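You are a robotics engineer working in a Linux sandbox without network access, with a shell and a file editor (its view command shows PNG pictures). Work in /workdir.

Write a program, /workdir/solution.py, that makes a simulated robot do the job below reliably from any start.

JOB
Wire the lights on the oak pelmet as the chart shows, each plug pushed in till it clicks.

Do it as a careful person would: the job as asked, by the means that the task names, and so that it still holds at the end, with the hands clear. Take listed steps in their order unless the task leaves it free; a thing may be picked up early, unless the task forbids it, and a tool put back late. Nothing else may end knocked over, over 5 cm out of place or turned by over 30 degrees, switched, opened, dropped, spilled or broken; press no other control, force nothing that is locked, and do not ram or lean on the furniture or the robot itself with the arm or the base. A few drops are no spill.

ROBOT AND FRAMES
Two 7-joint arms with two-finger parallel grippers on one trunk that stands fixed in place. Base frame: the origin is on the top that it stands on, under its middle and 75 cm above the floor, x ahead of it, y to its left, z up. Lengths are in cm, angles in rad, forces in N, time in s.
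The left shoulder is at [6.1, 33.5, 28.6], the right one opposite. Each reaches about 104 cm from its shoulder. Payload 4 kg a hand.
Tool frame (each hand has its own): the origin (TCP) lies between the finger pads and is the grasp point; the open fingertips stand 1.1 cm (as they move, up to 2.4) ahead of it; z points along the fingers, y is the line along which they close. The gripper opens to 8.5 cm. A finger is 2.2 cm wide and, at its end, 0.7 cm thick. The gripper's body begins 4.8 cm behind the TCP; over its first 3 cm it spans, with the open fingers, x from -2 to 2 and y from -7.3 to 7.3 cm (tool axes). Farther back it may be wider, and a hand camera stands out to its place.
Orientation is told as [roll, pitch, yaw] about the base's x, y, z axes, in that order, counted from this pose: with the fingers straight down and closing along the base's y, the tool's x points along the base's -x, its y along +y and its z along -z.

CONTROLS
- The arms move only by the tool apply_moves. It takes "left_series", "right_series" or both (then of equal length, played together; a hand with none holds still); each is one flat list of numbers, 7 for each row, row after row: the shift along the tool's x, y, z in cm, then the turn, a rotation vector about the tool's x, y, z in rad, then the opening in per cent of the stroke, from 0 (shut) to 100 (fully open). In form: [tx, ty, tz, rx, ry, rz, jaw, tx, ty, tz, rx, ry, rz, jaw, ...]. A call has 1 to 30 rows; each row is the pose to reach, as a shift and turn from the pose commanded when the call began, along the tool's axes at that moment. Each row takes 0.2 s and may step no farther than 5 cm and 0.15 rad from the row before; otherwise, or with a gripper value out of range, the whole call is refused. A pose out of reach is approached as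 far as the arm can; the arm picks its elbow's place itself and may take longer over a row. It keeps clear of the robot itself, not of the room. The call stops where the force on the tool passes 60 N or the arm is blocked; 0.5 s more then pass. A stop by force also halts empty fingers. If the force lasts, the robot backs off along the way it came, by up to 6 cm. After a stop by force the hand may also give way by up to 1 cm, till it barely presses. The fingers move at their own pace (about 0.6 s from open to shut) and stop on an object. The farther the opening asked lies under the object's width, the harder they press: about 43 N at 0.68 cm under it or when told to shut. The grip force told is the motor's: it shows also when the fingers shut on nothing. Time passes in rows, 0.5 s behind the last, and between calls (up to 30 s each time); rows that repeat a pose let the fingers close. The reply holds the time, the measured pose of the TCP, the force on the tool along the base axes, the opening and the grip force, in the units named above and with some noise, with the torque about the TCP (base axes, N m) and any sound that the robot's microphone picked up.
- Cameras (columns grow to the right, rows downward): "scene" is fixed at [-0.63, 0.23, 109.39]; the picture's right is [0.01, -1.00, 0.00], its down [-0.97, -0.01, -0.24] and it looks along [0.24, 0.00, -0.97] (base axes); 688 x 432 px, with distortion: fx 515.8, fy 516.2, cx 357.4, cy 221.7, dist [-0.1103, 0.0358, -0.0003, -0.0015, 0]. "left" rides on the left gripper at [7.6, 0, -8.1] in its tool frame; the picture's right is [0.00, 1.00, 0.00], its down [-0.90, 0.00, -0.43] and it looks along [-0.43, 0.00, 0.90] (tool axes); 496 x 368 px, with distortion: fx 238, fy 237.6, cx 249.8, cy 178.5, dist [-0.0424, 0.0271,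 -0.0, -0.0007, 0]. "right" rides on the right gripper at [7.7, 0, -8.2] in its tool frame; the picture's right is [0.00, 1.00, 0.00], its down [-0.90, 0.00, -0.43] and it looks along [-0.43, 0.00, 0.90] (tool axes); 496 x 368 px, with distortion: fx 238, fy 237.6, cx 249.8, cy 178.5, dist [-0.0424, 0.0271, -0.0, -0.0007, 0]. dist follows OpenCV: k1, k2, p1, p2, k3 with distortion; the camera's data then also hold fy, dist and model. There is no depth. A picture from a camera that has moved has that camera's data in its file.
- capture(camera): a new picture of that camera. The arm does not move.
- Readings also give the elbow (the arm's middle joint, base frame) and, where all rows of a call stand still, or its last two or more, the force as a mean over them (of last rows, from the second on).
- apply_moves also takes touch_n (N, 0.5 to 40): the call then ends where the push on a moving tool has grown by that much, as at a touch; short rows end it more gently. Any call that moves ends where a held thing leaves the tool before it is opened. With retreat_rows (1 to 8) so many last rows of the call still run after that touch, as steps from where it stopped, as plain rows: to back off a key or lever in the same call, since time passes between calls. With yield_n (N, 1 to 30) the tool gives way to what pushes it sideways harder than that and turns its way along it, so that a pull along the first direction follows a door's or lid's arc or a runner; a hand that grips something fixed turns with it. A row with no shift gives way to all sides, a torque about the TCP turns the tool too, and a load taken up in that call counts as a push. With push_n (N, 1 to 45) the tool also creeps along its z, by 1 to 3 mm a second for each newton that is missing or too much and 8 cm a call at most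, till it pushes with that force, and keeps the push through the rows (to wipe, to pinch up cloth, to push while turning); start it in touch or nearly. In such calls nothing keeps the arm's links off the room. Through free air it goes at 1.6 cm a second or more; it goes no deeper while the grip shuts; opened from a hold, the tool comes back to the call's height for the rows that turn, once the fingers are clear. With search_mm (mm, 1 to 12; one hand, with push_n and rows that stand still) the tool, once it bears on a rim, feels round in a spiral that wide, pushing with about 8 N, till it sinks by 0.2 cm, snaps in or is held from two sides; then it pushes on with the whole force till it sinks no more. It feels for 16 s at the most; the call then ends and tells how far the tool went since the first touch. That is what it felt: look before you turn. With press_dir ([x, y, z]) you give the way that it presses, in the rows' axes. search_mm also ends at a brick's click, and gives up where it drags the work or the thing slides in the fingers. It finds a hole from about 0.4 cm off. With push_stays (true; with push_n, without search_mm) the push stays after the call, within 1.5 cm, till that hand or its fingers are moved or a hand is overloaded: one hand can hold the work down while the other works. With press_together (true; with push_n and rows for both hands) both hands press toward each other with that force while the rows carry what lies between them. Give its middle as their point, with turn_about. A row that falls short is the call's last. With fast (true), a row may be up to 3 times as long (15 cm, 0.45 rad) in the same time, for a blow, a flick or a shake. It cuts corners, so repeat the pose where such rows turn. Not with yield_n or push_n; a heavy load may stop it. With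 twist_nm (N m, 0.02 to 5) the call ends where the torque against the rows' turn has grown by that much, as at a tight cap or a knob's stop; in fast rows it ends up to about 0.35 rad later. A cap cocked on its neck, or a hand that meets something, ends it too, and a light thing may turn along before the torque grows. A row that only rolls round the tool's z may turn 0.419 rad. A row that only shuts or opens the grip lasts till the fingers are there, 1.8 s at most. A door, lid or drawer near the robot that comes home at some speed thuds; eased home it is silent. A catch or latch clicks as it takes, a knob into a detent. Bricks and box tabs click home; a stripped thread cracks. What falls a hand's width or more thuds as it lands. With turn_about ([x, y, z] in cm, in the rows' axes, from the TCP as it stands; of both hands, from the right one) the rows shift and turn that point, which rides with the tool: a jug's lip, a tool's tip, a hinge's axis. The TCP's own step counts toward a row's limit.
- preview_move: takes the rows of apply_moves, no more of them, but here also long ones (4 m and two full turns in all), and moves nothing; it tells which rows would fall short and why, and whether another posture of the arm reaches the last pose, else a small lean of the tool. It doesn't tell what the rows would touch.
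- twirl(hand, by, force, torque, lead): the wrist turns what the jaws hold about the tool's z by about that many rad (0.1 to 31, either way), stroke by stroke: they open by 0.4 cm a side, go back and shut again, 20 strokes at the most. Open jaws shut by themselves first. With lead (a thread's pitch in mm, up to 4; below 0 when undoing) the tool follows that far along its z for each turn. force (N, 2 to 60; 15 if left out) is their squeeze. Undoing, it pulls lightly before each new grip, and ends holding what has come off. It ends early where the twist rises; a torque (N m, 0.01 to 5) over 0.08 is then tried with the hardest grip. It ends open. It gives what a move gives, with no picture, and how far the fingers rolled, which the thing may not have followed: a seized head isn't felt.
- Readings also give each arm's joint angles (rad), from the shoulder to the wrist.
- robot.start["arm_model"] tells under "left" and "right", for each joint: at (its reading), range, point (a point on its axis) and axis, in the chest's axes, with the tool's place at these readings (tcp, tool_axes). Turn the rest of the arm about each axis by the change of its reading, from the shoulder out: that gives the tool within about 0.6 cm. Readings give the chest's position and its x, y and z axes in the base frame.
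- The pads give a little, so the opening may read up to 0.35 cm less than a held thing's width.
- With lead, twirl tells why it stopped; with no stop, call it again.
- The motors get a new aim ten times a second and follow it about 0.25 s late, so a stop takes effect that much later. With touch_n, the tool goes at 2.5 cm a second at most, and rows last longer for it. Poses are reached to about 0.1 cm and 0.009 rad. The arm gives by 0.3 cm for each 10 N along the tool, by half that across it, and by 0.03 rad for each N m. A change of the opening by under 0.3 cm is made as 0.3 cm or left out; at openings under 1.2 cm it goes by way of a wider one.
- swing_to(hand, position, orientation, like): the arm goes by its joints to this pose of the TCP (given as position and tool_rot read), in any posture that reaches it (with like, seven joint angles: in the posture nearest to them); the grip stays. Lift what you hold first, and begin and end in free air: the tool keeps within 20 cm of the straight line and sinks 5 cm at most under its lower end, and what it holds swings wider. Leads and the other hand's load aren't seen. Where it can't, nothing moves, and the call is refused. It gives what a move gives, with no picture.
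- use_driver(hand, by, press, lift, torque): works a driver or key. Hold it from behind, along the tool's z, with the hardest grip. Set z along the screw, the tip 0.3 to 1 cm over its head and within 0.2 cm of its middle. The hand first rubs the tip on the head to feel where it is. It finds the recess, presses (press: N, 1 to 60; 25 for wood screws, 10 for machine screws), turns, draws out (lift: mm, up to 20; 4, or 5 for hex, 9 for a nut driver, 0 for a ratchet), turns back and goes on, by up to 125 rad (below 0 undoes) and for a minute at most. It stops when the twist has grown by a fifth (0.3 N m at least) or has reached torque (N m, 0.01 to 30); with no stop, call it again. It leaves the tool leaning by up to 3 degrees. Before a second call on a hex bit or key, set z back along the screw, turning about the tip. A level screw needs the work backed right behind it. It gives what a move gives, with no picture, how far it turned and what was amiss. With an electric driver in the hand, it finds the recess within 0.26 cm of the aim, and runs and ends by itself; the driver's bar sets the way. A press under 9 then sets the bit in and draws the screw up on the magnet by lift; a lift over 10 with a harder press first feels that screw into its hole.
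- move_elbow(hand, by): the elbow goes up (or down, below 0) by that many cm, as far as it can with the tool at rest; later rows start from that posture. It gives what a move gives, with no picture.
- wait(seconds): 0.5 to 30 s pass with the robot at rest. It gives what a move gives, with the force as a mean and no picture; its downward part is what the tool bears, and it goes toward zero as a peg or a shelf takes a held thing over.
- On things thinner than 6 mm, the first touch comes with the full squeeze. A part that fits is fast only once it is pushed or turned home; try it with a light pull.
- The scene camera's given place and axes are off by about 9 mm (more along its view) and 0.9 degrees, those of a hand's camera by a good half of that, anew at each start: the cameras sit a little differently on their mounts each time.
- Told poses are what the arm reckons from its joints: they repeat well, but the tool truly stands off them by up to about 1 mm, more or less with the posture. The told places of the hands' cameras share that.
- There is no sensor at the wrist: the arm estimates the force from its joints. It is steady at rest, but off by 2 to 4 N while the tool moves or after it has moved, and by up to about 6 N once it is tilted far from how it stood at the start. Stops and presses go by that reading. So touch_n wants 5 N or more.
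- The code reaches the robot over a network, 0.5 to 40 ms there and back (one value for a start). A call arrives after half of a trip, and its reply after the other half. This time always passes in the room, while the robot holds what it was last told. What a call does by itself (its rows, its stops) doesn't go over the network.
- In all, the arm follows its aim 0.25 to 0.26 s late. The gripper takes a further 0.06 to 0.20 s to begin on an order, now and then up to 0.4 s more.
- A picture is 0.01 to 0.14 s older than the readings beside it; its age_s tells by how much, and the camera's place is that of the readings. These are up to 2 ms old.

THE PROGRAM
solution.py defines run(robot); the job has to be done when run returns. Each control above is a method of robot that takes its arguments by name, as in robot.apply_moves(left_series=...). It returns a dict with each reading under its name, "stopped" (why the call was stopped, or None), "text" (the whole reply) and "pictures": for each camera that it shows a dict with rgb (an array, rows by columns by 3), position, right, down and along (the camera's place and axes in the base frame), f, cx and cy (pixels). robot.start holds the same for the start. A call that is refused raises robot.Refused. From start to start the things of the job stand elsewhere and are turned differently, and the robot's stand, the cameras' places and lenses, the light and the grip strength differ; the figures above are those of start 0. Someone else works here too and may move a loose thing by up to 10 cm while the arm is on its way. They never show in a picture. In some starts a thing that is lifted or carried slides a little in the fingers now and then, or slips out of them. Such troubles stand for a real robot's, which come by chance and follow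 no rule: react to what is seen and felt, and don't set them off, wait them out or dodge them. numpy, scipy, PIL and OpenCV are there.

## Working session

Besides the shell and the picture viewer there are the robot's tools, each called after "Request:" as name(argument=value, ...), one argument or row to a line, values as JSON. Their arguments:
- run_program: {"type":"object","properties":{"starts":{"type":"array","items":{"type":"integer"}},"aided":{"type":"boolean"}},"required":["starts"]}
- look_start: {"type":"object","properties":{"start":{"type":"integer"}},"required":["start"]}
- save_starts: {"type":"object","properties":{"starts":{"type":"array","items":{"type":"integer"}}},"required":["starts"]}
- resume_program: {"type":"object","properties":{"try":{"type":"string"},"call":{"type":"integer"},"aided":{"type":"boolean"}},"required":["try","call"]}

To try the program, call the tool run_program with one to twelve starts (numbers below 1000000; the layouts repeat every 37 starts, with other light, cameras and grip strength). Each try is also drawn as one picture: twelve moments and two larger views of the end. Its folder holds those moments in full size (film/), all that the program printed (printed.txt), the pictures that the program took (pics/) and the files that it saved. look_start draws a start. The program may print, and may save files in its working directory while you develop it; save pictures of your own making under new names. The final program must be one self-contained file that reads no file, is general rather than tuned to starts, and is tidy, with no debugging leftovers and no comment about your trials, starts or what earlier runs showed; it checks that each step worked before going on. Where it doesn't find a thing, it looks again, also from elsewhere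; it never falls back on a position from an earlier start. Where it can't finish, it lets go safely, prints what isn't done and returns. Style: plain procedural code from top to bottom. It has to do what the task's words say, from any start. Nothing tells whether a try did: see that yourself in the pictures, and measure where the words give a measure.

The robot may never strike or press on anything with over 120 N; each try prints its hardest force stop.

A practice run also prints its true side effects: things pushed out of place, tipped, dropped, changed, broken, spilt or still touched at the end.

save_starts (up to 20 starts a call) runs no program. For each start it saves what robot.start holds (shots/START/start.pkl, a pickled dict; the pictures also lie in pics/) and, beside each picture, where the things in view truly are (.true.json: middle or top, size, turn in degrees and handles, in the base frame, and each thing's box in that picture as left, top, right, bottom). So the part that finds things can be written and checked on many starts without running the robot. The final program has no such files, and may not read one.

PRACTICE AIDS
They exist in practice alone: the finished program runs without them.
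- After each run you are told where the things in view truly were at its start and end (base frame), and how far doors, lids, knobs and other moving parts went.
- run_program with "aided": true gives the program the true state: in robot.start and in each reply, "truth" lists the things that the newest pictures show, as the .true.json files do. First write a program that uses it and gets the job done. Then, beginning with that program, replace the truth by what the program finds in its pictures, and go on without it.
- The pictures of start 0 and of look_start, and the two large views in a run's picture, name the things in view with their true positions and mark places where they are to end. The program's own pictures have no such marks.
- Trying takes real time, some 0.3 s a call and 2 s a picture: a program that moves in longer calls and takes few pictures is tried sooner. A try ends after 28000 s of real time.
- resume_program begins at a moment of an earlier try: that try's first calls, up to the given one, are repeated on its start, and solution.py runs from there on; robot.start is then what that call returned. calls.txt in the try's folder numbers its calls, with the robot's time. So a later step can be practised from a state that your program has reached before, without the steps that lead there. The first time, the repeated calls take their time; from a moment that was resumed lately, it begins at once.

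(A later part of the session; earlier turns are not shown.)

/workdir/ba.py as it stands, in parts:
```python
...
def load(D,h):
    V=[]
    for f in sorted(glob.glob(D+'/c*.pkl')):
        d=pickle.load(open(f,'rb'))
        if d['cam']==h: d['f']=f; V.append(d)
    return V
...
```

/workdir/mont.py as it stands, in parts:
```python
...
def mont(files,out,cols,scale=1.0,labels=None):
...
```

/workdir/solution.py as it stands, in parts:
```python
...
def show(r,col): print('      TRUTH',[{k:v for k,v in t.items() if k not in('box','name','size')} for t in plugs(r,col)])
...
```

```bash
cd /workdir; cat kin.py ba.py ba2.py rect.py mont.py sh2.py; cat shots/0/pics/*left*.true.json | head -c 3000
```

```text
import pickle,numpy as np
from scipy.spatial.transform import Rotation as Rot
from scipy.optimize import least_squares
d=pickle.load(open('shots/0/start.pkl','rb'))
AM=d['arm_model']; CH=np.array(d['chest position'])
R0=np.diag([-1.,1.,-1.])
def rot(roll=0,pitch=0,yaw=0): return Rot.from_euler('xyz',[roll,pitch,yaw]).as_matrix()@R0
def fk(h,q):
    m=AM[h]; R=np.eye(3); t=np.zeros(3); pts=[]
    for i in range(7):
        p=np.array(m['point'][i]); a=np.array(m['axis'][i]); a=a/np.linalg.norm(a)
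        Ri=Rot.from_rotvec(a*(q[i]-m['at'][i])).as_matrix()
        pts.append(R@p+t+CH)
        t=R@(p-Ri@p)+t; R=R@Ri
    return R@np.array(m['tcp'])+t+CH, R@np.array(m['tool_axes']).T, pts
def ik(h,p,R,q0,q3=None):
    def f(q):
        pp,RR,_=fk(h,q)
        e=[(pp-p),30*Rot.from_matrix(RR.T@R).as_rotvec()]
        e.append([10*(q[2]-q3)])
        return np.concatenate(e)
    s=least_squares(f,q0)
    return s.x,s.cost
if __name__=='__main__':
    print(fk('left',[-0.113, -0.113, -0.363, 2.344, -0.052, 0.904, 2.923])[:2])
    for p in ([32,28.5,3],[37,38.5,3],[32,12,3],[22,5,1],[20,-10,1],[30,-20,1]):
        q=np.array([0,0.3,0,2.2,0,0.7,3.0])
        for q3 in (0,-0.3,-0.6,-1,-1.4):
            q,c=ik('left',np.array(p),rot(),q,q3)
            print(p,q3,np.round(q,2),round(c,3),np.round(fk('left',q)[2][3]))
import pickle,glob,sys,numpy as np,cv2
from scipy.spatial.transform import Rotation as Rot
from scipy.optimize import least_squares
R0=np.diag([-1.,1.,-1.])
def rot(roll=0,pitch=0,yaw=0): return Rot.from_euler('xyz',[roll,pitch,yaw]).as_matrix()@R0
def load(D,h):
    V=[]
    for f in sorted(glob.glob(D+'/c*.pkl')):
        d=pickle.load(open(f,'rb'))
        if d['cam']==h: d['f']=f; V.append(d)
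    return V
def camof(p,x=np.zeros(6)):
    R=np.array([p['right'],p['down'],p['along']]).T
    u,_,vt=np.linalg.svd(R); R=u@vt
    return np.array(p['position'])+R@x[:3], R@Rot.from_rotvec(x[3:]).as_matrix()
def Kof(p): return np.array([[p['f'],0,p['cx']],[0,p['fy'],p['cy']],[0,0,1]])
def und(p,uv): return cv2.undistortPoints(np.array(uv,float).reshape(-1,1,2),Kof(p),np.array(p['dist'])).reshape(-1,2)
def proj(p,P,x=np.zeros(6)):
    c,R=camof(p,x); Q=(np.array(P,float).reshape(-1,3)-c)@R
    return cv2.projectPoints(Q,np.zeros(3),np.zeros(3),Kof(p),np.array(p['dist']))[0].reshape(-1,2)
if __name__=='__main__':
  D=sys.argv[1]
  for h in ('left','right'):
    V=load(D,h)[:21]
    p=V[0]['pic']; c,R=camof(p); Rt=rot(*V[0][h+'_tool_rot']); print('cam in tool',Rt.T@(c-V[0][h+'_position']),np.round(Rt.T@R,3))
    sift=cv2.SIFT_create(contrastThreshold=0.02); F=[]
    gs=[cv2.cvtColor(v['pic']['rgb'],cv2.COLOR_RGB2GRAY) for v in V]
    mask=(np.max(gs[1:],0)>80).astype(np.uint8); mask=cv2.erode(mask,np.ones((13,13)))
    for g in gs:
        k,ds=sift.detectAndCompute(cv2.resize(g,None,fx=2,fy=2,interpolation=cv2.INTER_CUBIC),cv2.resize(mask,None,fx=2,fy=2))
        F.append((np.array([(np.array(a.pt)-0.25+0.5)/2-0.5 for a in k]),ds))
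    bf=cv2.BFMatcher(); M=[]
    for i in range(len(V)):
        for j in range(i):
            if np.linalg.norm(V[i]['pic']['position']-V[j]['pic']['position'])<3: continue
            m=[a for a,b in bf.knnMatch(F[i][1],F[j][1],k=2) if a.distance<0.65*b.distance]
            if len(m)<4: continue
            a=und(V[i]['pic'],F[i][0][[x.queryIdx for x in m]]); b=und(V[j]['pic'],F[j][0][[x.trainIdx for x in m]])
            M.append((i,j,np.c_[a,np.ones(len(a))],np.c_[b,np.ones(len(b))]))
    def res(x,ret=False):
        C=[camof(v['pic'],x) for v in V]; e=[];P=[]
        for i,j,a,b in M:
            A=a@C[i][1].T; B=b@C[j][1].T; A/=np.linalg.norm(A,axis=1)[:,None]; B/=np.linalg.norm(B,axis=1)[:,None]
            t=C[j][0]-C[i][0]; t1=t/np.linalg.norm(t)
            n=np.cross(A,B); e.append((n@t1)/np.sqrt(np.sum(np.cross(A,t1)**2,1)+np.sum(np.cross(B,t1)**2,1))*238)
            if ret:
                s=np.sum(np.cross(t,B)*n,1)/np.sum(n*n,1); P.append(C[i][0]+A*s[:,None])
        return (np.concatenate(e),np.concatenate(P)) if ret else np.concatenate(e)
    x=np.zeros(6)
    for fs in (3,1,0.4): s=least_squares(res,x,loss='cauchy',f_scale=fs,x_scale=[1,1,1,.05,.05,.05]); x=s.x
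    e,P=res(x,True); ok=abs(e)<0.7
    print(h,len(e),ok.sum(),np.median(abs(res(np.zeros(6)))),np.median(abs(e)),np.round(x,4))
    hh,b=np.histogram(P[ok,2],np.arange(-1,6,0.1)); print([(round(a+.05,2),int(n)) for a,n in zip(b,hh) if n>8])
    np.save(f'{D}/x_{h}.npy',x)
from ba import *
D='runs/004_start0'
YS=np.array([29.3,25.7,12.5,6.1,2.7,-0.7,-4.1,-10.5,-32.5])
def hole(p,x,P):
    k=25; g=np.arange(-25,26)/k
    Y,Z=np.meshgrid(P[1]-g,P[2]-g); uv=proj(p,np.dstack([0*Y+P[0],Y,Z]),x).reshape(51,51,2).astype(np.float32)
    if uv.min()<0 or uv[...,0].max()>495 or uv[...,1].max()>367: return
    im=cv2.remap(np.log(p['rgb'].astype(np.float32).mean(2)+10),uv[...,0],uv[...,1],cv2.INTER_CUBIC)
    r=cv2.GaussianBlur(im,(0,0),7)-cv2.GaussianBlur(im,(0,0),4)
    i,j=np.unravel_index(np.argmax(r[15:36,15:36]),(21,21)); i+=15;j+=15
    if r[i,j]<0.04 or min(i,j)==15 or max(i,j)==35: return
    di=(r[i-1,j]-r[i+1,j])/(2*(r[i-1,j]-2*r[i,j]+r[i+1,j])); dj=(r[i,j-1]-r[i,j+1])/(2*(r[i,j-1]-2*r[i,j]+r[i,j+1]))
    return proj(p,[P[0],P[1]-(j+dj-25)/k,P[2]-(i+di-25)/k],x)[0],r[i,j]
O=[];X=[]
for hi,h in enumerate(('left','right')):
    V=load(D,h)[:21]; x=np.load(f'{D}/x_{h}.npy'); X.append(x)
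    gs=[cv2.cvtColor(v['pic']['rgb'],cv2.COLOR_RGB2GRAY) for v in V]
    mask=(np.max(gs[1:],0)>120).astype(np.uint8); mask=cv2.erode(mask,np.ones((15,15)))
    for v in V:
        for k,y in enumerate(YS):
            P=np.array([34.6,y,3.1]); c,R=camof(v['pic'],x); d=P-c
            if d[0]/np.linalg.norm(d)<0.33: continue
            r=hole(v['pic'],x,P)
            if r is None or not mask[int(r[0][1]),int(r[0][0])]: continue
            O.append((hi,v,k,r[0],r[1]))
def res(z):
    e=[proj(v['pic'],[z[12],z[14+k],z[13]],z[6*hi:6*hi+6])[0]-uv for hi,v,k,uv,_ in O]
    return np.concatenate(e)
z=np.r_[X[0],X[1],34.6,3.1,YS]
s=least_squares(res,z,loss='soft_l1',f_scale=0.3)
print(len(O),np.round(s.x,3),np.median(abs(s.fun)))
e=s.fun.reshape(-1,2)
for k in range(9): print(k,[(o[0],np.round(ee,1).tolist(),round(float(o[4]),2)) for o,ee in zip(O,e) if o[2]==k][:12])
np.save(f'{D}/x2.npy',s.x)
from ba import *
import warnings; warnings.simplefilter('ignore')
D='runs/004_start0'
def warp(v,x,P,mask):
    uv=proj(v['pic'],P.reshape(-1,3),x).reshape(P.shape[:2]+(2,)).astype(np.float32)
    im=cv2.remap(v['pic']['rgb'].astype(np.float32),uv[...,0],uv[...,1],cv2.INTER_CUBIC)
    m=cv2.remap(mask,uv[...,0],uv[...,1],cv2.INTER_NEAREST)
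    c,R=camof(v['pic'],x); Q=(P-c)@R
    m=m*(np.hypot(Q[...,0],Q[...,1])<0.9*Q[...,2])*(Q[...,2]<26)
    im[m==0]=np.nan
    return im
VV=[]
for h in ('left','right'):
    V=load(D,h)[:21]; x=np.load(f'{D}/x_{h}.npy')
    gs=[cv2.cvtColor(v['pic']['rgb'],cv2.COLOR_RGB2GRAY) for v in V]
    mask=(np.max(gs[1:],0)>120).astype(np.uint8); mask=cv2.erode(mask,np.ones((7,7)))
    VV+=[(v,x,mask) for v in V]
def mosaic(P): return np.nan_to_num(np.nanmedian([warp(v,x,P,m) for v,x,m in VV],0)).clip(0,255).astype(np.uint8)[...,::-1].copy()
if __name__=='__main__':
  out=[]
  for y1,y0 in ((46,4),(8,-34)):
    k=45
    ys=y1-np.arange((y1-y0)*k)/k
    xs=43-np.arange(11*k)/k; Y,X=np.meshgrid(ys,xs); a=mosaic(np.dstack([X,Y,0*X+4.55]))
    for t in range(y0,y1): cv2.line(a,(int((y1-t)*k),0),(int((y1-t)*k),12),(0,0,255)); cv2.putText(a,str(t),(int((y1-t)*k)+2,24),0,0.4,(0,0,255))
    for t in range(32,43): cv2.line(a,(0,int((43-t)*k)),(12,int((43-t)*k)),(0,0,255)); cv2.putText(a,str(t),(14,int((43-t)*k)),0,0.4,(0,0,255))
    zs=6-np.arange(5*k)/k; Y,Z=np.meshgrid(ys,zs); b=mosaic(np.dstack([0*Y+34.5,Y,Z]))
    for t in range(1,6): cv2.line(b,(0,int((6-t)*k)),(12,int((6-t)*k)),(0,0,255)); cv2.putText(b,str(t),(14,int((6-t)*k)),0,0.4,(0,0,255))
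    out+=[a,b]
  cv2.imwrite('v/a.png',np.vstack(out))
import sys,cv2,numpy as np
def mont(files,out,cols,scale=1.0,labels=None):
    ims=[cv2.imread(f) if isinstance(f,str) else f for f in files]
    ims=[cv2.resize(i,None,fx=scale,fy=scale,interpolation=cv2.INTER_CUBIC) for i in ims]
    h=max(i.shape[0] for i in ims); w=max(i.shape[1] for i in ims)
    rows=(len(ims)+cols-1)//cols
    M=np.zeros((rows*h,cols*w,3),np.uint8)
    for k,i in enumerate(ims):
        r,c=divmod(k,cols); M[r*h:r*h+i.shape[0],c*w:c*w+i.shape[1]]=i
        l=labels[k] if labels else (files[k][-28:] if isinstance(files[k],str) else str(k))
        cv2.putText(M,str(l),(c*w+3,r*h+14),0,0.45,(0,255,255),1)
    cv2.imwrite(out,M)
if __name__=='__main__':
    mont(sys.argv[4:],sys.argv[1],int(sys.argv[2]),float(sys.argv[3]))
import sys,glob,pickle,cv2,re
from mont import mont
D=glob.glob(f'runs/{sys.argv[1]}*')[0]; tags=sys.argv[2].split(',')
crop=[int(a) for a in sys.argv[3].split(',')]; sc=float(sys.argv[4]); cols=int(sys.argv[5])
L=[l.split()[1:4] for l in open(D+'/printed.txt') if l.strip().startswith('PIC')]
L=[l for l in L if l[1] in tags]
ims=[pickle.load(open(f'{D}/c{int(l[0]):03d}.pkl','rb'))['pic']['rgb'][::-1,::-1,::-1][crop[1]:crop[1]+crop[3],crop[0]:crop[0]+crop[2]].copy() for l in L]
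mont(ims,sys.argv[6] if len(sys.argv)>6 else 'v/a.png',cols,sc,[' '.join(l) for l in L])
{"time_s": 0.0, "things": [{"name": "black lead", "centre": [23.4, 36.2, 0.7], "corners": [[17.9, 32.6, 0.2], [34.1, 37.5, 3.1], [34.1, 37.5, 3.1], [18.9, 38.4, 0.2]], "top_z": 3.2, "box": [386, -12, 400, 53]}, {"name": "black plug", "centre": [25.3, 31.5, 0.7], "size": [1.4, 1.3, 4.6], "yaw": -87.0, "tilt": 90, "foot_top_z": [0.0, 1.3], "box": [348, -12, 361, 10]}, {"name": "red lead", "centre": [11.2, 22.9, 0.3], "corners": [[8.0, 20.4, 0.2], [16.6, 18.6, 0.7], [17.1, 26.6, 0.7], [7.9, 25.6, 0.2]], "top_z": 0.7}, {"name": "red plug", "centre": [19.2, 26.5, 0.7], "size": [1.4, 1.3, 4.6], "yaw": -93.0, "tilt": 90, "foot_top_z": [0.0, 1.3]}, {"name": "red plug", "centre": [18.7, 18.5, 0.7], "size": [1.4, 1.3, 4.6], "yaw": -93.0, "tilt": 90, "foot_top_z": [0.0, 1.3]}, {"name": "white lead", "centre": [11.4, -2.1, 0.3], "corners": [[8.3, -8.0, 0.2], [16.3, -10.9, 0.7], [19.6, 3.7, 0.7], [9.9, 3.5, 0.2]], "top_z": 0.7}, {"name": "white plug", "centre": [21.6, 3.3, 0.7], "size": [1.4, 1.3, 4.6], "yaw": -103.0, "tilt": 90, "foot_top_z": [0.0, 1.3]}, {"name": "white plug", "centre": [18.4, -11.4, 0.7], "size": [1.4, 1.3, 4.6], "yaw": -103.0, "tilt": 89, "foot_top_z": [0.0, 1.3]}, {"name": "blue lead", "centre": [21.1, -11.4, 0.3], "corners": [[18.9, -8.1, 0.2], [16.9, -16.9, 0.2], [28.2, -17.5, 0.7], [28.2, -0.5, 0.7]], "top_z": 0.7, "box": [30, -15, 151, 12]}, {"name": "blue plug", "centre": [30.4, -0.5, 0.7], "size": [1.4, 1.3, 4.6], "yaw": -90.0, "tilt": 90, "foot_top_z": [0.0, 1.3], "box": [145, 12, 158, 45]}, {"name": "blue plug", "centre": [30.3, -17.5, 0.7], "size": [1.4, 1.3, 4.6], "yaw": -90.0, "tilt": 90, "foot_top_z": [0.0, 1.3], "box": [36, 8, 56, 44]}, {"name": "yellow lead", "centre":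 [18.1, -31.1, 0.3], "corners": [[14.7, -33.8, 0.2], [23.5, -35.4, 0.7], [23.9, -27.4, 0.7], [15.9, -27.8, 0.2]], "top_z": 0.7}, {"name": "yellow plug", "centre": [26.0, -27.5, 0.7], "size": [1.4, 1.3, 4.6], "yaw": -93.0, "tilt": 90, "foot_top_z": [0.0, 1.3]}, {"name": "yellow plug", "centre": [25.6, -35.5, 0.7], "size": [1.4, 1.3, 4.6], "yaw": -93.0, "tilt": 90, "foot_top_z": [0.0, 1.3]}, {"name": "wiring chart", "centre": [54.0, 29.2, 12.1], "size": [36.0, 17.1, 24.3], "yaw": -89.0, "tilt": 0, "foot_top_z": [0.0, 24.3], "box": [216, 121, 505, 276]}, {"name": "sealant gun", "centre": [67.5, -9.0, 12.6], "size": [39.0, 15.1, 5.2], "yaw": -180.0, "tilt": 0, "foot_top_z": [10.0, 15.2], "handles": [[80.8, -6.5, 12.0]], "box": [49, 155, 171, 310]}]}
```

View /workdir/start0/pics/000_scene.png

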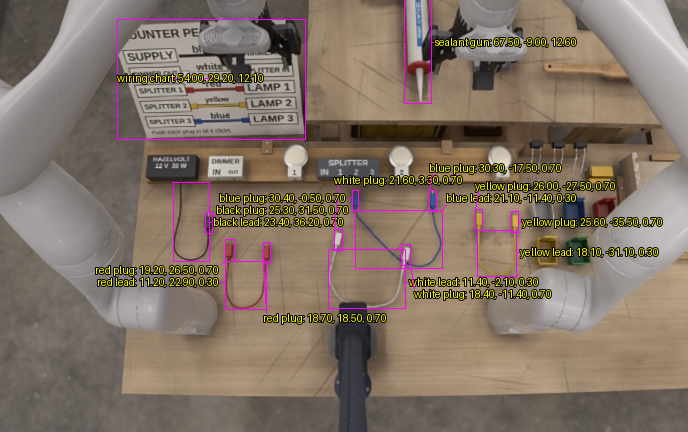

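```bash
cd /workdir; python3 sh2.py 007_start0 survey 0,0,496,368 0.9 4 v/a.png; ls runs/007_start0 | head -20; ls runs/007_start0/film
```

```text
c000.pkl
c001.pkl
c002.pkl
c003.pkl
c004.pkl
c005.pkl
c006.pkl
c007.pkl
c008.pkl
c009.pkl
c010.pkl
c011.pkl
c012.pkl
c013.pkl
c014.pkl
c015.pkl
c016.pkl
c017.pkl
c018.pkl
c019.pkl
00_0s.png
01_22s.png
02_46s.png
03_68s.png
04_91s.png
05_114s.png
06_134s.png
07_163s.png
08_196s.png
09_238s.png
10_281s.png
11_323s.png
```

View /workdir/v/a.png

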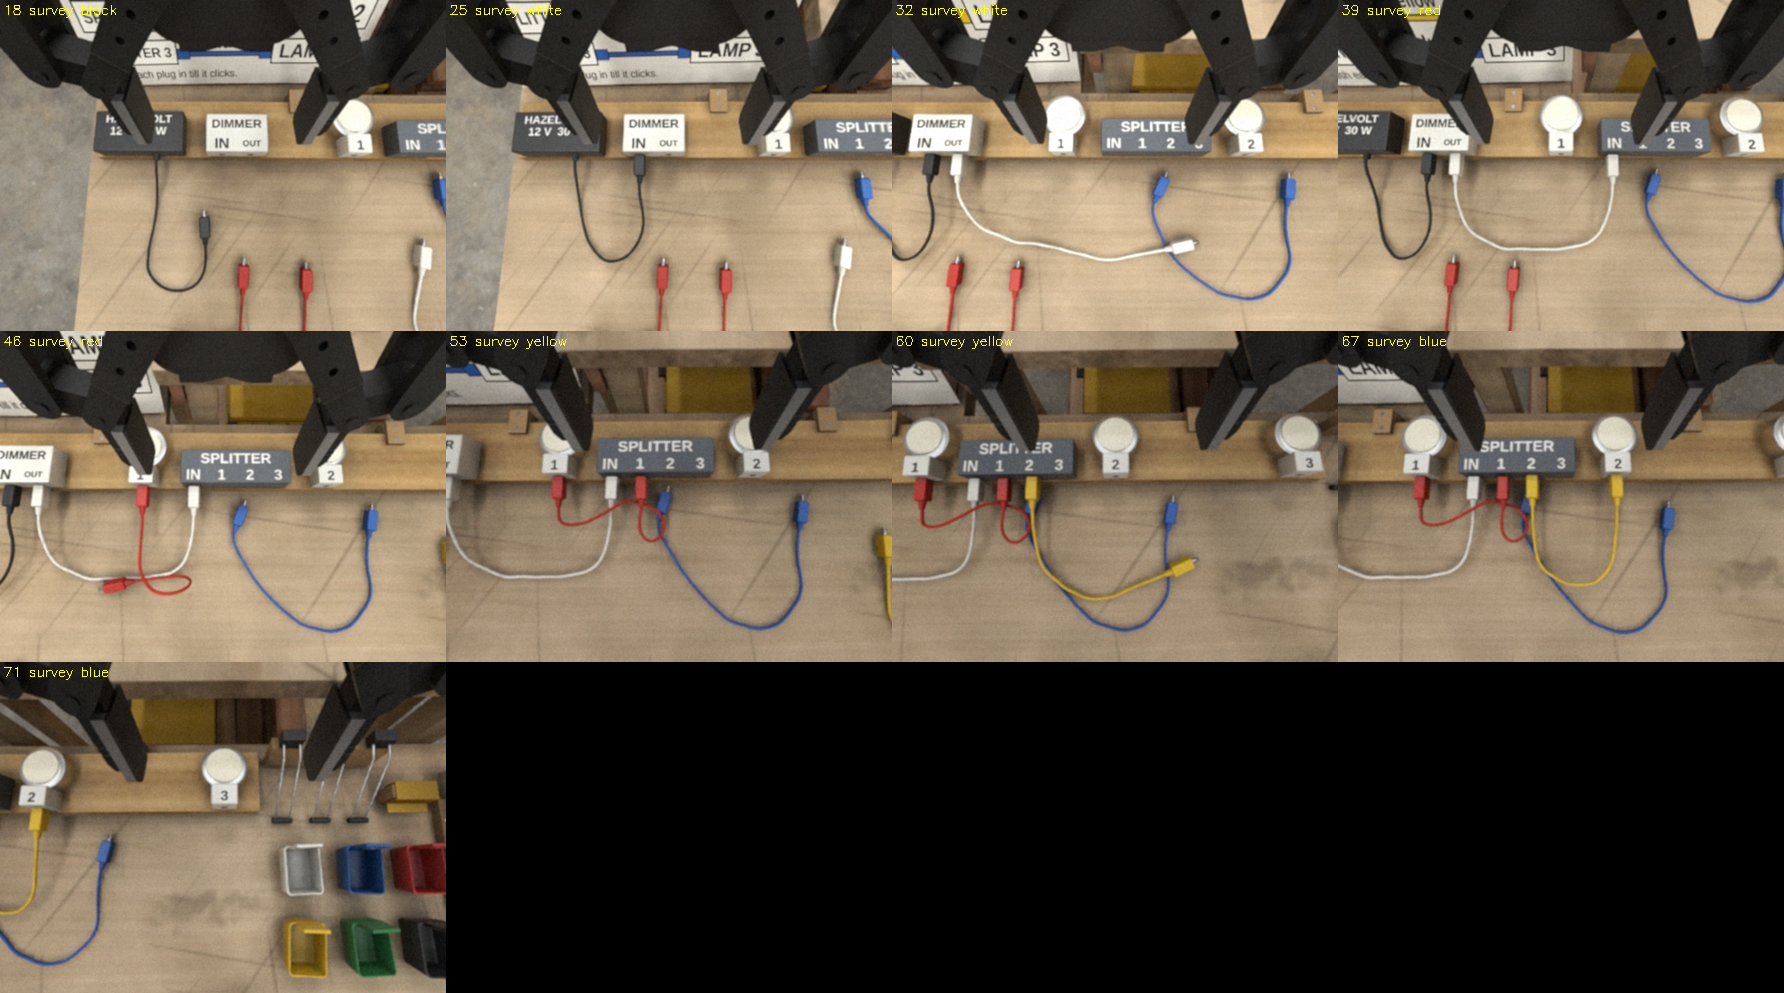

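```bash
cd /workdir; cat > lay.py <<'E'
import json,glob,numpy as np,cv2
from mont import mont
COL={'black':(0,0,0),'white':(255,255,255),'red':(0,0,220),'yellow':(0,220,240),'blue':(220,80,0)}
SOCK={'black':[29.3],'white':[25.7,6.1],'red':[12.5,2.7],'yellow':[-0.7,-10.5],'blue':[-4.1,-32.5]}
def layout(s):
    T={}
    for f in glob.glob(f'shots/{s}/pics/*.true.json'):
        for t in json.load(open(f))['things']: T[(t['name'],tuple(t['centre']))]=t
    T=list(T.values())
    e=[c for t in T if t['name']=='black lead' for c in t['corners'] if c[2]>3]
    off=np.array([e[0][0]+0.3-34.4,e[0][1]-37.5]) if e else None
    return T,off
if __name__=='__main__':
  ims=[];lab=[]
  for s in range(37):
    T,off=layout(s)
    k=4.4; im=np.full((int(32*k),int(88*k),3),(130,160,190),np.uint8)
    o=off if off is not None else np.zeros(2)
    px=lambda p:(int((45-(p[1]-o[1]))*k),int((37-(p[0]-o[0]))*k))
    for c,ys in SOCK.items():
        for y in ys: cv2.circle(im,px([34.4+o[0],y+o[1]]),3,COL[c],-1)
    cv2.circle(im,px([5,0]),8,(60,60,60),-1)
    for sy in (33,-33): cv2.circle(im,px([6,sy]),8,(200,200,200),-1)
    for t in T:
        c=t['name'].split()[0]
        if t['name'].endswith('plug'):
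            a=np.radians(t['yaw']+90); d=np.array([np.cos(a),np.sin(a)]); p=np.array(t['centre'][:2])
            cv2.line(im,px(p-2*d),px(p+1.3*d),COL[c],5); cv2.line(im,px(p),px(p+2.5*d),COL[c],1)
        if t['name'].endswith('lead') and c in COL:
            cv2.polylines(im,[np.array([px(p) for p in t['corners']])],True,COL[c],1)
    ims.append(im); lab.append(f'{s} {None if off is None else np.round(off)}')
  mont(ims,'v/a.png',5,1,lab)
E
python3 lay.py
```

```text
(no output)
```

View /workdir/v/a.png

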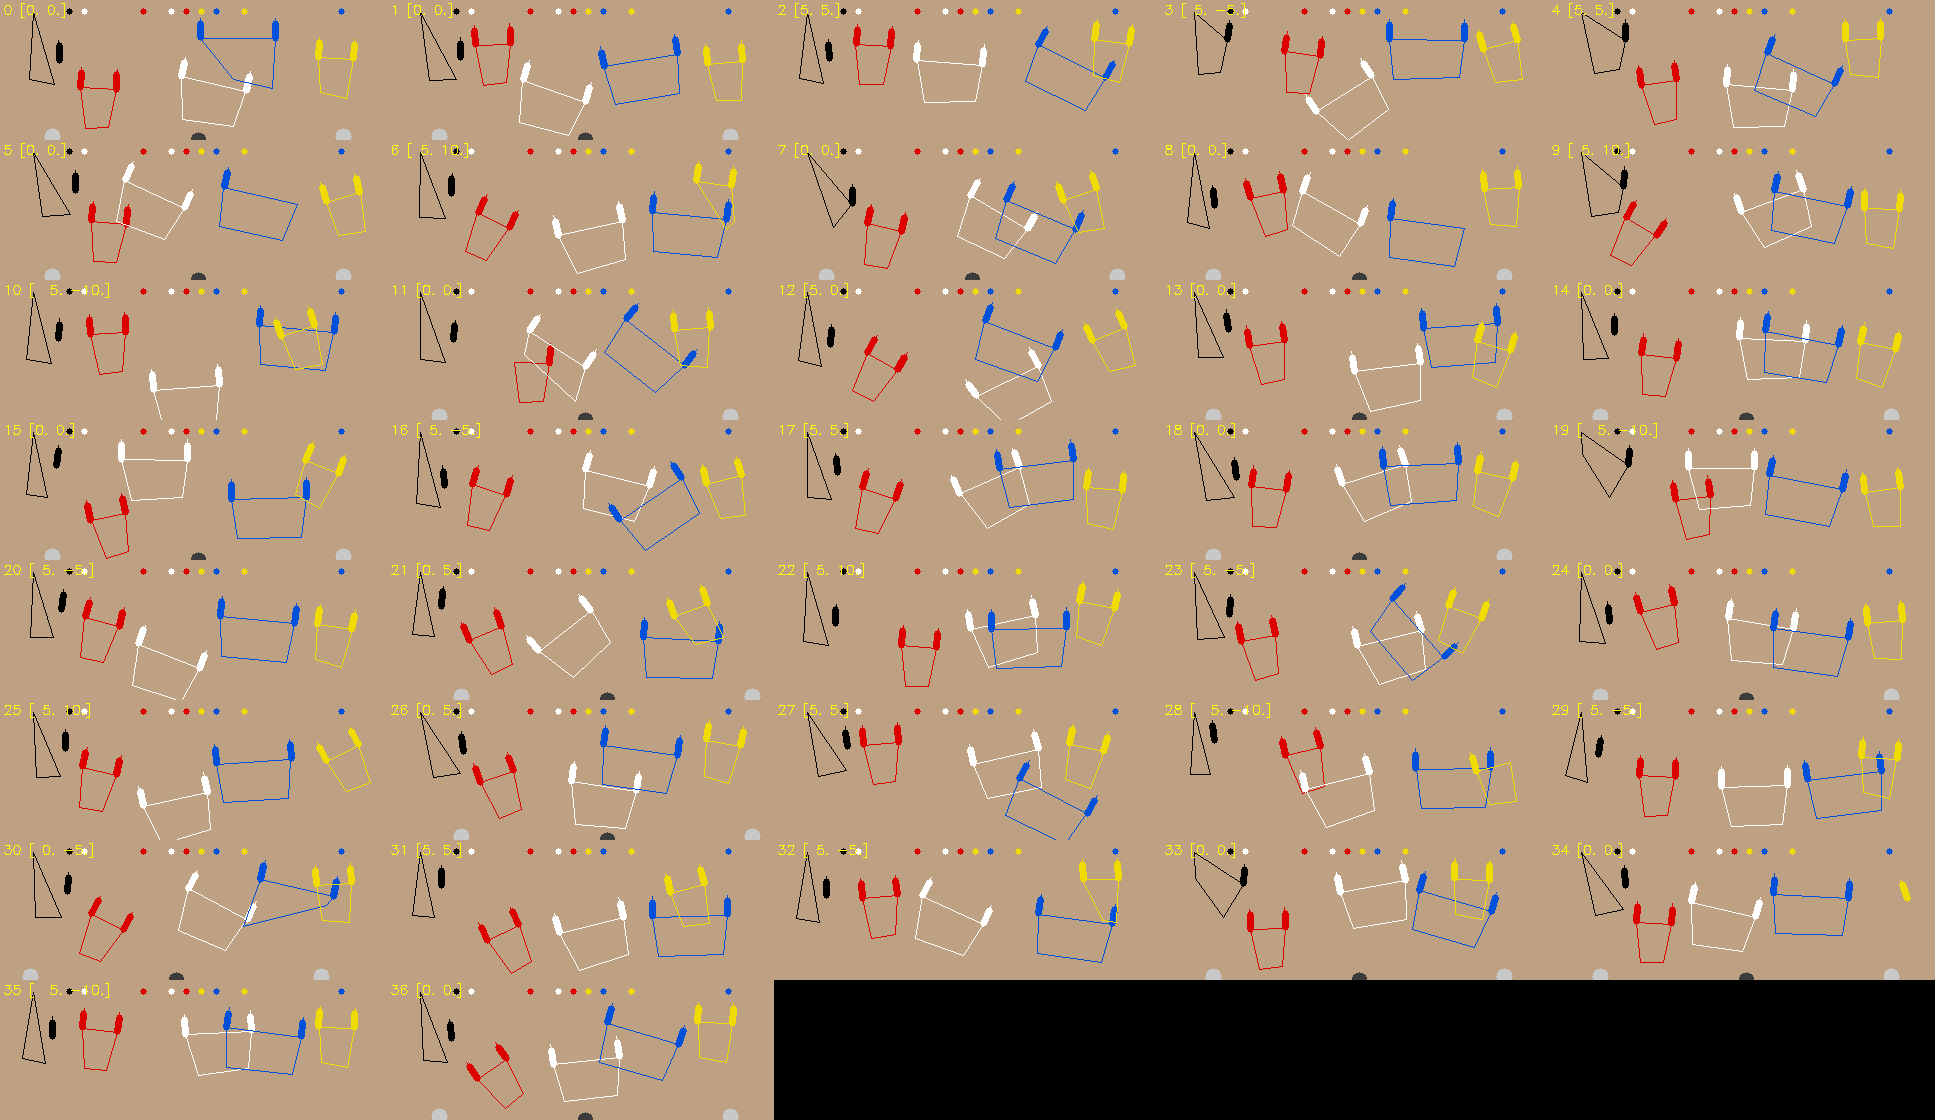

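```bash
mkdir -p /workdir/src; cd /workdir; cat > src/a_base.py <<'E'
"""Wire the pelmet lights as the chart shows. Lengths in cm, angles in rad, base frame."""
import cv2
import numpy as np
from scipy.optimize import least_squares
from scipy.spatial.transform import Rotation

# The pelmet, in its own frame: x from the sockets' face, y to the left of the splitter's middle.
SOCKET_Y = {"DIMMER IN": 28.3, "DIMMER OUT": 24.7, "LAMP 1": 11.5, "SPLITTER IN": 5.1,
            "SPLITTER 1": 1.7, "SPLITTER 2": -1.7, "SPLITTER 3": -5.1, "LAMP 2": -11.5,
            "LAMP 3": -33.5}
SUPPLY_Y = 36.5
SOCKET_Z = 3.1
BOX_TOP_Z = 4.6
BOXES = [(38.5, 11.0, 5.0), (26.5, 7.4, 4.7), (0.0, 13.4, 4.0),      # middle, width, depth
         (11.5, 3.2, 6.0), (-11.5, 3.2, 6.0), (-33.5, 3.2, 6.0)]

# The chart: the sockets of each lead, left end first. The black lead is fixed to the supply.
CHART = {"black": ["DIMMER IN"], "white": ["DIMMER OUT", "SPLITTER IN"],
         "red": ["LAMP 1", "SPLITTER 1"], "yellow": ["SPLITTER 2", "LAMP 2"],
         "blue": ["SPLITTER 3", "LAMP 3"]}

# The robot.
SIDE = {"left": 1, "right": -1}
OTHER = {"left": "right", "right": "left"}
STROKE = 8.5
WRIST_BEHIND_TCP = 31.0


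# ---------------------------------------------------------------- moving

def tool_axes(pitch, yaw, roll=0.0):
    return Rotation.from_euler("xyz", [roll, pitch, yaw]).as_matrix() @ np.diag([-1.0, 1.0, -1.0])


def heading(yaw):
    return np.array([np.cos(yaw), np.sin(yaw)])


def wrap(angle):
    return (angle + np.pi) % (2 * np.pi) - np.pi


def reading(job, hand, name):
    return np.array(job["reply"][f"{hand}_{name}"], float)


def adopt_measured_pose(job, hand):
    """Take the measured pose as the commanded one; the yaw keeps count of whole turns."""
    arm = job[hand]
    roll, pitch, yaw = reading(job, hand, "tool_rot")
    yaw = arm["pose"][4] + wrap(yaw - arm["pose"][4])
    arm["pose"] = np.array([*reading(job, hand, "position"), pitch, yaw, roll])


def move(job, hand, position=None, pitch=None, yaw=None, gap=None, step=4.0, hold=0, **options):
    """Go straight to a pose (what is left out stays). Tells whether the hand got there."""
    arm = job[hand]
    goal = arm["pose"].copy()
    goal[5] = 0.0
    for index, value in ((slice(0, 3), position), (3, pitch), (4, yaw)):
        if value is not None:
            goal[index] = value
    if gap is not None:
        arm["gap"] = gap
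    way = goal - arm["pose"]
    count = int(max(np.linalg.norm(way[:3]) / step, np.abs(way[3:]).sum() / 0.14)) + 1
    poses = [arm["pose"] + way * min(i / count, 1.0) for i in range(1, count + hold + 1)]
    for first in range(0, len(poses), 20):
        axes = tool_axes(*arm["pose"][3:])
        rows = []
        for pose in poses[first:first + 20]:
            turn = Rotation.from_matrix(axes.T @ tool_axes(*pose[3:])).as_rotvec()
            rows += [*(axes.T @ (pose[:3] - arm["pose"][:3])), *turn, 100 * arm["gap"] / STROKE]
        reply = job["robot"].apply_moves(**{f"{hand}_series": [float(v) for v in rows]}, **options)
        job["reply"] = reply
        job["heard"] += str(reply.get("heard") or "")
        arm["pose"] = pose
        if reply["stopped"] or np.linalg.norm(reading(job, hand, "position") - pose[:3]) > 1.8:
            adopt_measured_pose(job, hand)
            return False
    return True


def shift(job, hand, by, **options):
    return move(job, hand, job[hand]["pose"][:3] + by, **options)


def strain(hand, position, pitch, yaw):
    """How awkward a pose is for the arm: 0 where it is easy, infinite where it is out of reach."""
    wrist = position - WRIST_BEHIND_TCP * tool_axes(pitch, yaw)[:, 2] - [6.1, 33.5 * SIDE[hand], 28.6]
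    stretch = np.linalg.norm(wrist)
    twist = SIDE[hand] * (yaw - np.arctan2(wrist[1], wrist[0]))
    if not (25.5 < stretch < 70 and -0.55 < twist < 5.0):
        return np.inf
    return max(0.0, -twist) + max(0.0, stretch - 50) / 50


def park(job, hand):
    """Take an empty hand up and out to its own side."""
    arm = job[hand]
    if arm["parked"]:
        return
    x, y, z = arm["pose"][:3]
    if z < 14:
        move(job, hand, [x, y, 14])
    side = SIDE[hand]
    move(job, hand, [35, side * 30, 18], 0.15, side * 0.2)
    arm["parked"] = move(job, hand, [27, side * 56, 20], 0.1, side * 0.8)


def call_in(job, hand):
    """Make room for this hand and bring it out of its parking place."""
    park(job, OTHER[hand])
    if job[hand]["parked"]:
        move(job, hand, [35, SIDE[hand] * 30, 18], 0.15, SIDE[hand] * 0.2)
        job[hand]["parked"] = False


# ---------------------------------------------------------------- pictures

def look(job, hand):
    """A picture from a hand's camera, with the camera's and the tool's told poses."""
    picture = job["robot"].capture(camera=hand)["pictures"][hand]
    u, _, v = np.linalg.svd(np.array([picture["right"], picture["down"], picture["along"]]).T)
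    roll, pitch, yaw = reading(job, hand, "tool_rot")
    return {"hand": hand, "rgb": np.asarray(picture["rgb"]), "dist": np.array(picture["dist"], float),
            "lens": np.array([[picture["f"], 0, picture["cx"]], [0, picture["fy"], picture["cy"]], [0, 0, 1]]),
            "position": np.array(picture["position"], float), "axes": u @ v, "mount": job[hand]["mount"],
            "tcp": reading(job, hand, "position"), "tool": tool_axes(pitch, yaw, roll)}


def camera_pose(view):
    """The told pose corrected by how the camera sits on its mount (a shift and a turn)."""
    mount = view["mount"]
    return view["position"] + view["axes"] @ mount[:3], view["axes"] @ cv2.Rodrigues(mount[3:].copy())[0]


def project(view, points):
    position, axes = camera_pose(view)
    local = (np.asarray(points, float) - position) @ axes
    x, y = np.moveaxis(np.clip(local[..., :2] / np.maximum(local[..., 2:], 0.1), -2, 2), -1, 0)
    k1, k2, p1, p2, k3 = view["dist"]
    r2 = x * x + y * y
    radial = 1 + r2 * (k1 + r2 * (k2 + r2 * k3))
    lens = view["lens"]
    return np.stack([lens[0, 0] * (x * radial + 2 * p1 * x * y + p2 * (r2 + 2 * x * x)) + lens[0, 2],
                     lens[1, 1] * (y * radial + 2 * p2 * x * y + p1 * (r2 + 2 * y * y)) + lens[1, 2]], -1)


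def bearings(view, pixels):
    """Unit vectors, in the camera's axes, of the rays through these pixels."""
    flat = cv2.undistortPoints(np.asarray(pixels, float).reshape(-1, 1, 2), view["lens"], view["dist"])[:, 0]
    rays = np.c_[flat, np.ones(len(flat))]
    return rays / np.linalg.norm(rays, axis=1, keepdims=True)


def behind_gripper(view, points, margin=0.4):
    """Which points the wide open gripper hides from the camera."""
    eye = (camera_pose(view)[0] - view["tcp"]) @ view["tool"]
    rays = (points - view["tcp"]) @ view["tool"] - eye
    hidden = np.zeros(points.shape[:-1], bool)
    for face in (1.2, 0.0, -1.2):
        crossing = eye + rays * ((face - eye[0]) / np.minimum(rays[..., :1], -1e-6))
        y, z = np.abs(crossing[..., 1]), crossing[..., 2]
        finger = (z < 1.1 + margin) & (y > 4.2 - margin) & (y < 5.3 + margin + 0.6 * (1.1 - z))
        hidden |= finger | (z < margin - 2.8)
    return hidden


def sample(view, points):
    """The picture's colours at a grid of points, and which of them it shows."""
    pixels = project(view, points).astype(np.float32)
    height, width = view["rgb"].shape[:2]
    inside = np.all((pixels > 1) & (pixels < [width - 2, height - 2]), axis=-1)
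    colours = cv2.remap(view["rgb"].astype(np.float32), pixels, None, cv2.INTER_LINEAR)
    return colours, inside


def level_grid(corner, size, z, scale):
    """Points of a level rectangle: rows run along x and columns along y, so many to the cm."""
    rows, columns = np.mgrid[:int(size[0] * scale), :int(size[1] * scale)]
    return np.dstack([corner[0] + rows / scale, corner[1] + columns / scale, np.full(rows.shape, z)])


def tones(colours):
    """Brightness, redness and blueness on a log scale."""
    red, green, blue = np.moveaxis(np.log(colours + 12.0), -1, 0)
    return np.dstack([(red + green + blue) / 3, red - green, blue - green])


# ---------------------------------------------------------------- finding the pelmet

def match_pelmet(views):
    """Where the row of grey, black and white boxes stands out best from the wood, and how well."""
    scale, corner = 4, np.array([15.0, -80.0])
    grid = level_grid(corner, (45, 160), BOX_TOP_Z, scale)
    greyness, weight = np.zeros(grid.shape[:2], np.float32), np.zeros(grid.shape[:2], np.float32)
    for view in views:
        colours, seen = sample(view, grid)
        seen &= ~behind_gripper(view, grid, 1.0)
        tone = tones(colours)
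        warmth = tone[..., 1] - tone[..., 2]
        greyness += seen * np.clip((np.median(warmth[seen]) - warmth) / 0.3, 0, 1)
        weight += seen
    greyness /= np.maximum(weight, 1)
    x, y, _ = np.moveaxis(level_grid((-3, -46), (10, 92), 0, scale), -1, 0)
    boxes, around = np.zeros(x.shape, bool), np.zeros(x.shape, bool)
    for middle, width, depth in BOXES:
        boxes |= (abs(y - middle) < width / 2) & (x > -0.3) & (x < depth)
        around |= (abs(y - middle) < width / 2 + 3) & (x < depth + 1)
    means = []
    for part in (boxes, around & ~boxes):
        total, count = (cv2.matchTemplate(image.astype(np.float32), part.astype(np.float32), cv2.TM_CCORR)
                        for image in (greyness, weight > 0))
        means.append(total / np.maximum(count, 0.6 * part.sum()))
    score = means[0] - means[1]
    best = np.unravel_index(np.argmax(score), score.shape)
    return corner + np.array(best) / scale + [3, 46], score[best]


def find_pelmet(job):
    views = []
    for x, y in ((34, 17), (39, 28), (31, 14)):
        for hand, side in SIDE.items():
            move(job, hand, [x, side * y, 21], 0.2, 0.0, gap=STROKE)
            views.append(look(job, hand))
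        job["pelmet"], score = match_pelmet(views)
        if score > 0.3:
            return True
    return False


def socket_place(job, socket):
    return np.array([*(job["pelmet"] + [0, SOCKET_Y[socket]]), SOCKET_Z])


def find_hole(view, guess, leeway):
    """The pixel of the dark hole that lies within the leeway of a point on the sockets' face."""
    scale, half = 25, int(25 * (leeway + 0.6))
    down, along = np.mgrid[-half:half + 1, -half:half + 1] / scale
    colours, seen = sample(view, guess + np.dstack([0 * down, along, down]))
    brightness = tones(colours)[..., 0]
    spot = cv2.GaussianBlur(brightness, (0, 0), 7) - cv2.GaussianBlur(brightness, (0, 0), 4)
    i, j = np.unravel_index(np.argmax(np.where(np.maximum(abs(down), abs(along)) <= leeway, spot, -1)), spot.shape)
    patch = spot[i - 1:i + 2, j - 1:j + 2]
    if not seen.all() or spot[i, j] < max(0.035, patch.max()):
        return None
    i, j = (n + (a - c) / (2 * (a - 2 * b + c)) for n, (a, b, c) in ((i, patch[:, 1]), (j, patch[1])))
    return project(view, guess + np.array([0, j - half, i - half]) / scale)


def match_features(views):
    """For each pair of views, the bearings of the features that both show."""
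    sift, found, pairs = cv2.SIFT_create(1500, contrastThreshold=0.02), [], []
    for view in views:
        grey = cv2.resize(cv2.cvtColor(view["rgb"], cv2.COLOR_RGB2GRAY), None, fx=2, fy=2,
                          interpolation=cv2.INTER_CUBIC)
        keys, descriptors = sift.detectAndCompute(grey, None)
        rays = bearings(view, [np.array(key.pt) / 2 - 0.375 for key in keys])
        position, axes = camera_pose(view)
        free = ~behind_gripper(view, position + 20 * rays @ axes.T, 1.0)
        found.append((rays[free], descriptors[free]))
    for i in range(len(views)):
        for j in range(i):
            matches = cv2.BFMatcher().knnMatch(found[i][1], found[j][1], k=2)
            good = [(a.queryIdx, a.trainIdx) for a, b in matches if a.distance < 0.65 * b.distance]
            if len(good) > 3:
                first, second = np.array(good).T
                pairs.append((i, j, found[i][0][first], found[j][0][second]))
    return pairs


def ray_misses(views, pairs):
    """By how many pixels the rays of matched features fail to meet."""
    poses, misses = [camera_pose(view) for view in views], []
    for i, j, first, second in pairs:
        a, b, base = first @ poses[i][1].T, second @ poses[j][1].T, poses[j][0] - poses[i][0]
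        spread = np.sqrt(np.sum(np.cross(a, base) ** 2 + np.cross(b, base) ** 2, axis=1))
        misses.append(views[i]["lens"][0, 0] * (np.cross(a, b) @ base) / spread)
    return np.concatenate(misses)


def fit_mount(job, hand, views):
    """Fit a camera's mount and the pelmet's place to several views; tells how many holes agree."""
    mount, pairs, holes = job[hand]["mount"], match_features(views), []

    def misfit(values):
        mount[:], job["pelmet"] = values[:6], values[6:]
        parts = [ray_misses(views, pairs), mount / [1, 1, 2, 0.02, 0.02, 0.02]]
        parts += [2 * (project(view, socket_place(job, socket)) - pixel) for view, socket, pixel in holes]
        return np.concatenate(parts)

    def solve(noise):
        result = least_squares(misfit, np.r_[mount, job["pelmet"]], loss="cauchy", f_scale=noise,
                               x_scale=[1, 1, 1, 0.05, 0.05, 0.05, 1, 1], max_nfev=30)
        return misfit(result.x)

    for noise in (3.0, 1.0, 0.4):
        solve(noise)
    job["pelmet"] = vote_on_holes(job, views)
    for view in views:
        for socket in SOCKET_Y:
            place = socket_place(job, socket)
            ray = place - camera_pose(view)[0]
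            if ray[0] > 0.33 * np.linalg.norm(ray) and not behind_gripper(view, place):
                pixel = find_hole(view, place, 0.4)
                if pixel is not None:
                    holes.append((view, socket, pixel))
    solve(2.0)
    misses = solve(0.6)[-2 * len(holes):].reshape(-1, 2) if holes else np.zeros((0, 2))
    return int(np.sum(np.linalg.norm(misses, axis=1) < 2.0))


def vote_on_holes(job, views):
    """The place of the pelmet, near the present guess, at which the most views see dark holes."""
    scale, votes = 12, 0.0
    grid = level_grid(job["pelmet"] - 2, (4, 4), SOCKET_Z, scale)
    for view in views:
        for y in SOCKET_Y.values():
            points = grid + [0, y, 0]
            colours, seen = sample(view, points)
            brightness = tones(colours)[..., 0]
            middle = cv2.GaussianBlur(brightness, (0, 0), 1.2)
            rim = cv2.morphologyEx(middle, cv2.MORPH_CLOSE, np.ones((11, 11)))
            if seen.all():
                votes = votes + np.minimum(rim - middle, 0.4) * ~behind_gripper(view, points)
    return grid[np.unravel_index(np.argmax(votes), grid.shape[:2])][:2]


def calibrate(job, hand):
    """Look at the sockets from several poses to learn how the camera sits on its mount."""
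    call_in(job, hand)
    views = []
    for middle in ((21, 6, 14) if hand == "left" else (-8, 4, -16)):
        for x, y, z, pitch, yaw in ((-2.5, 0, 16, 0.0, 0.0), (-3.5, -2, 9, 0.05, 0.4),
                                    (-3.5, 2, 9, 0.05, -0.4), (-1.0, 0, 11, 0.35, 0.0)):
            position = np.array([*(job["pelmet"] + [x, middle + y]), z])
            if strain(hand, position, pitch, yaw) < np.inf and move(job, hand, position, pitch, yaw, gap=STROKE):
                views.append(look(job, hand))
        if len(views) >= 6 and fit_mount(job, hand, views) >= 10:
            return True
    return False
E
cat > src/dev1.py <<'E'

import pickle as _pk
class _Proxy:
    def __init__(s,r):
        s.r=r; s.start=r.start; s.Refused=r.Refused; s.n=0; s.f=open('log.pkl','wb'); _pk.dump(('start',{},r.start),s.f)
    def __getattr__(s,name):
        def f(**kw):
            out=getattr(s.r,name)(**kw); _pk.dump((name,kw,out),s.f); s.f.flush(); return out
        return f
def run(robot):
    robot=_Proxy(robot)
    job={"robot":robot,"reply":robot.start,"heard":""}
    for hand in SIDE:
        job[hand]={"pose":np.zeros(6),"gap":STROKE,"parked":False,"mount":np.zeros(6)}
        adopt_measured_pose(job,hand)
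    print(find_pelmet(job),job['pelmet'])
    for hand in SIDE:
        print(calibrate(job,hand),job['pelmet'].round(2),job[hand]['mount'].round(3))
    for hand,ys in (('right',(-26,-4)),('left',(4,26))):
        call_in(job,hand)
        for y in ys:
            for x,z,pt in ((-4,19,0.3),(-9,10,0.3)):
                p=np.array([*(job['pelmet']+[x,y]),z])
                if strain(hand,p,pt,0)<np.inf:
                    if not move(job,hand,p,pt,0.0): print('short',hand,p,job['reply']['stopped'])
                    look(job,hand)
    park(job,'left')
E
cat src/a_base.py src/dev1.py > solution.py; python3 -c "import solution"
```

```text
(no output)
```

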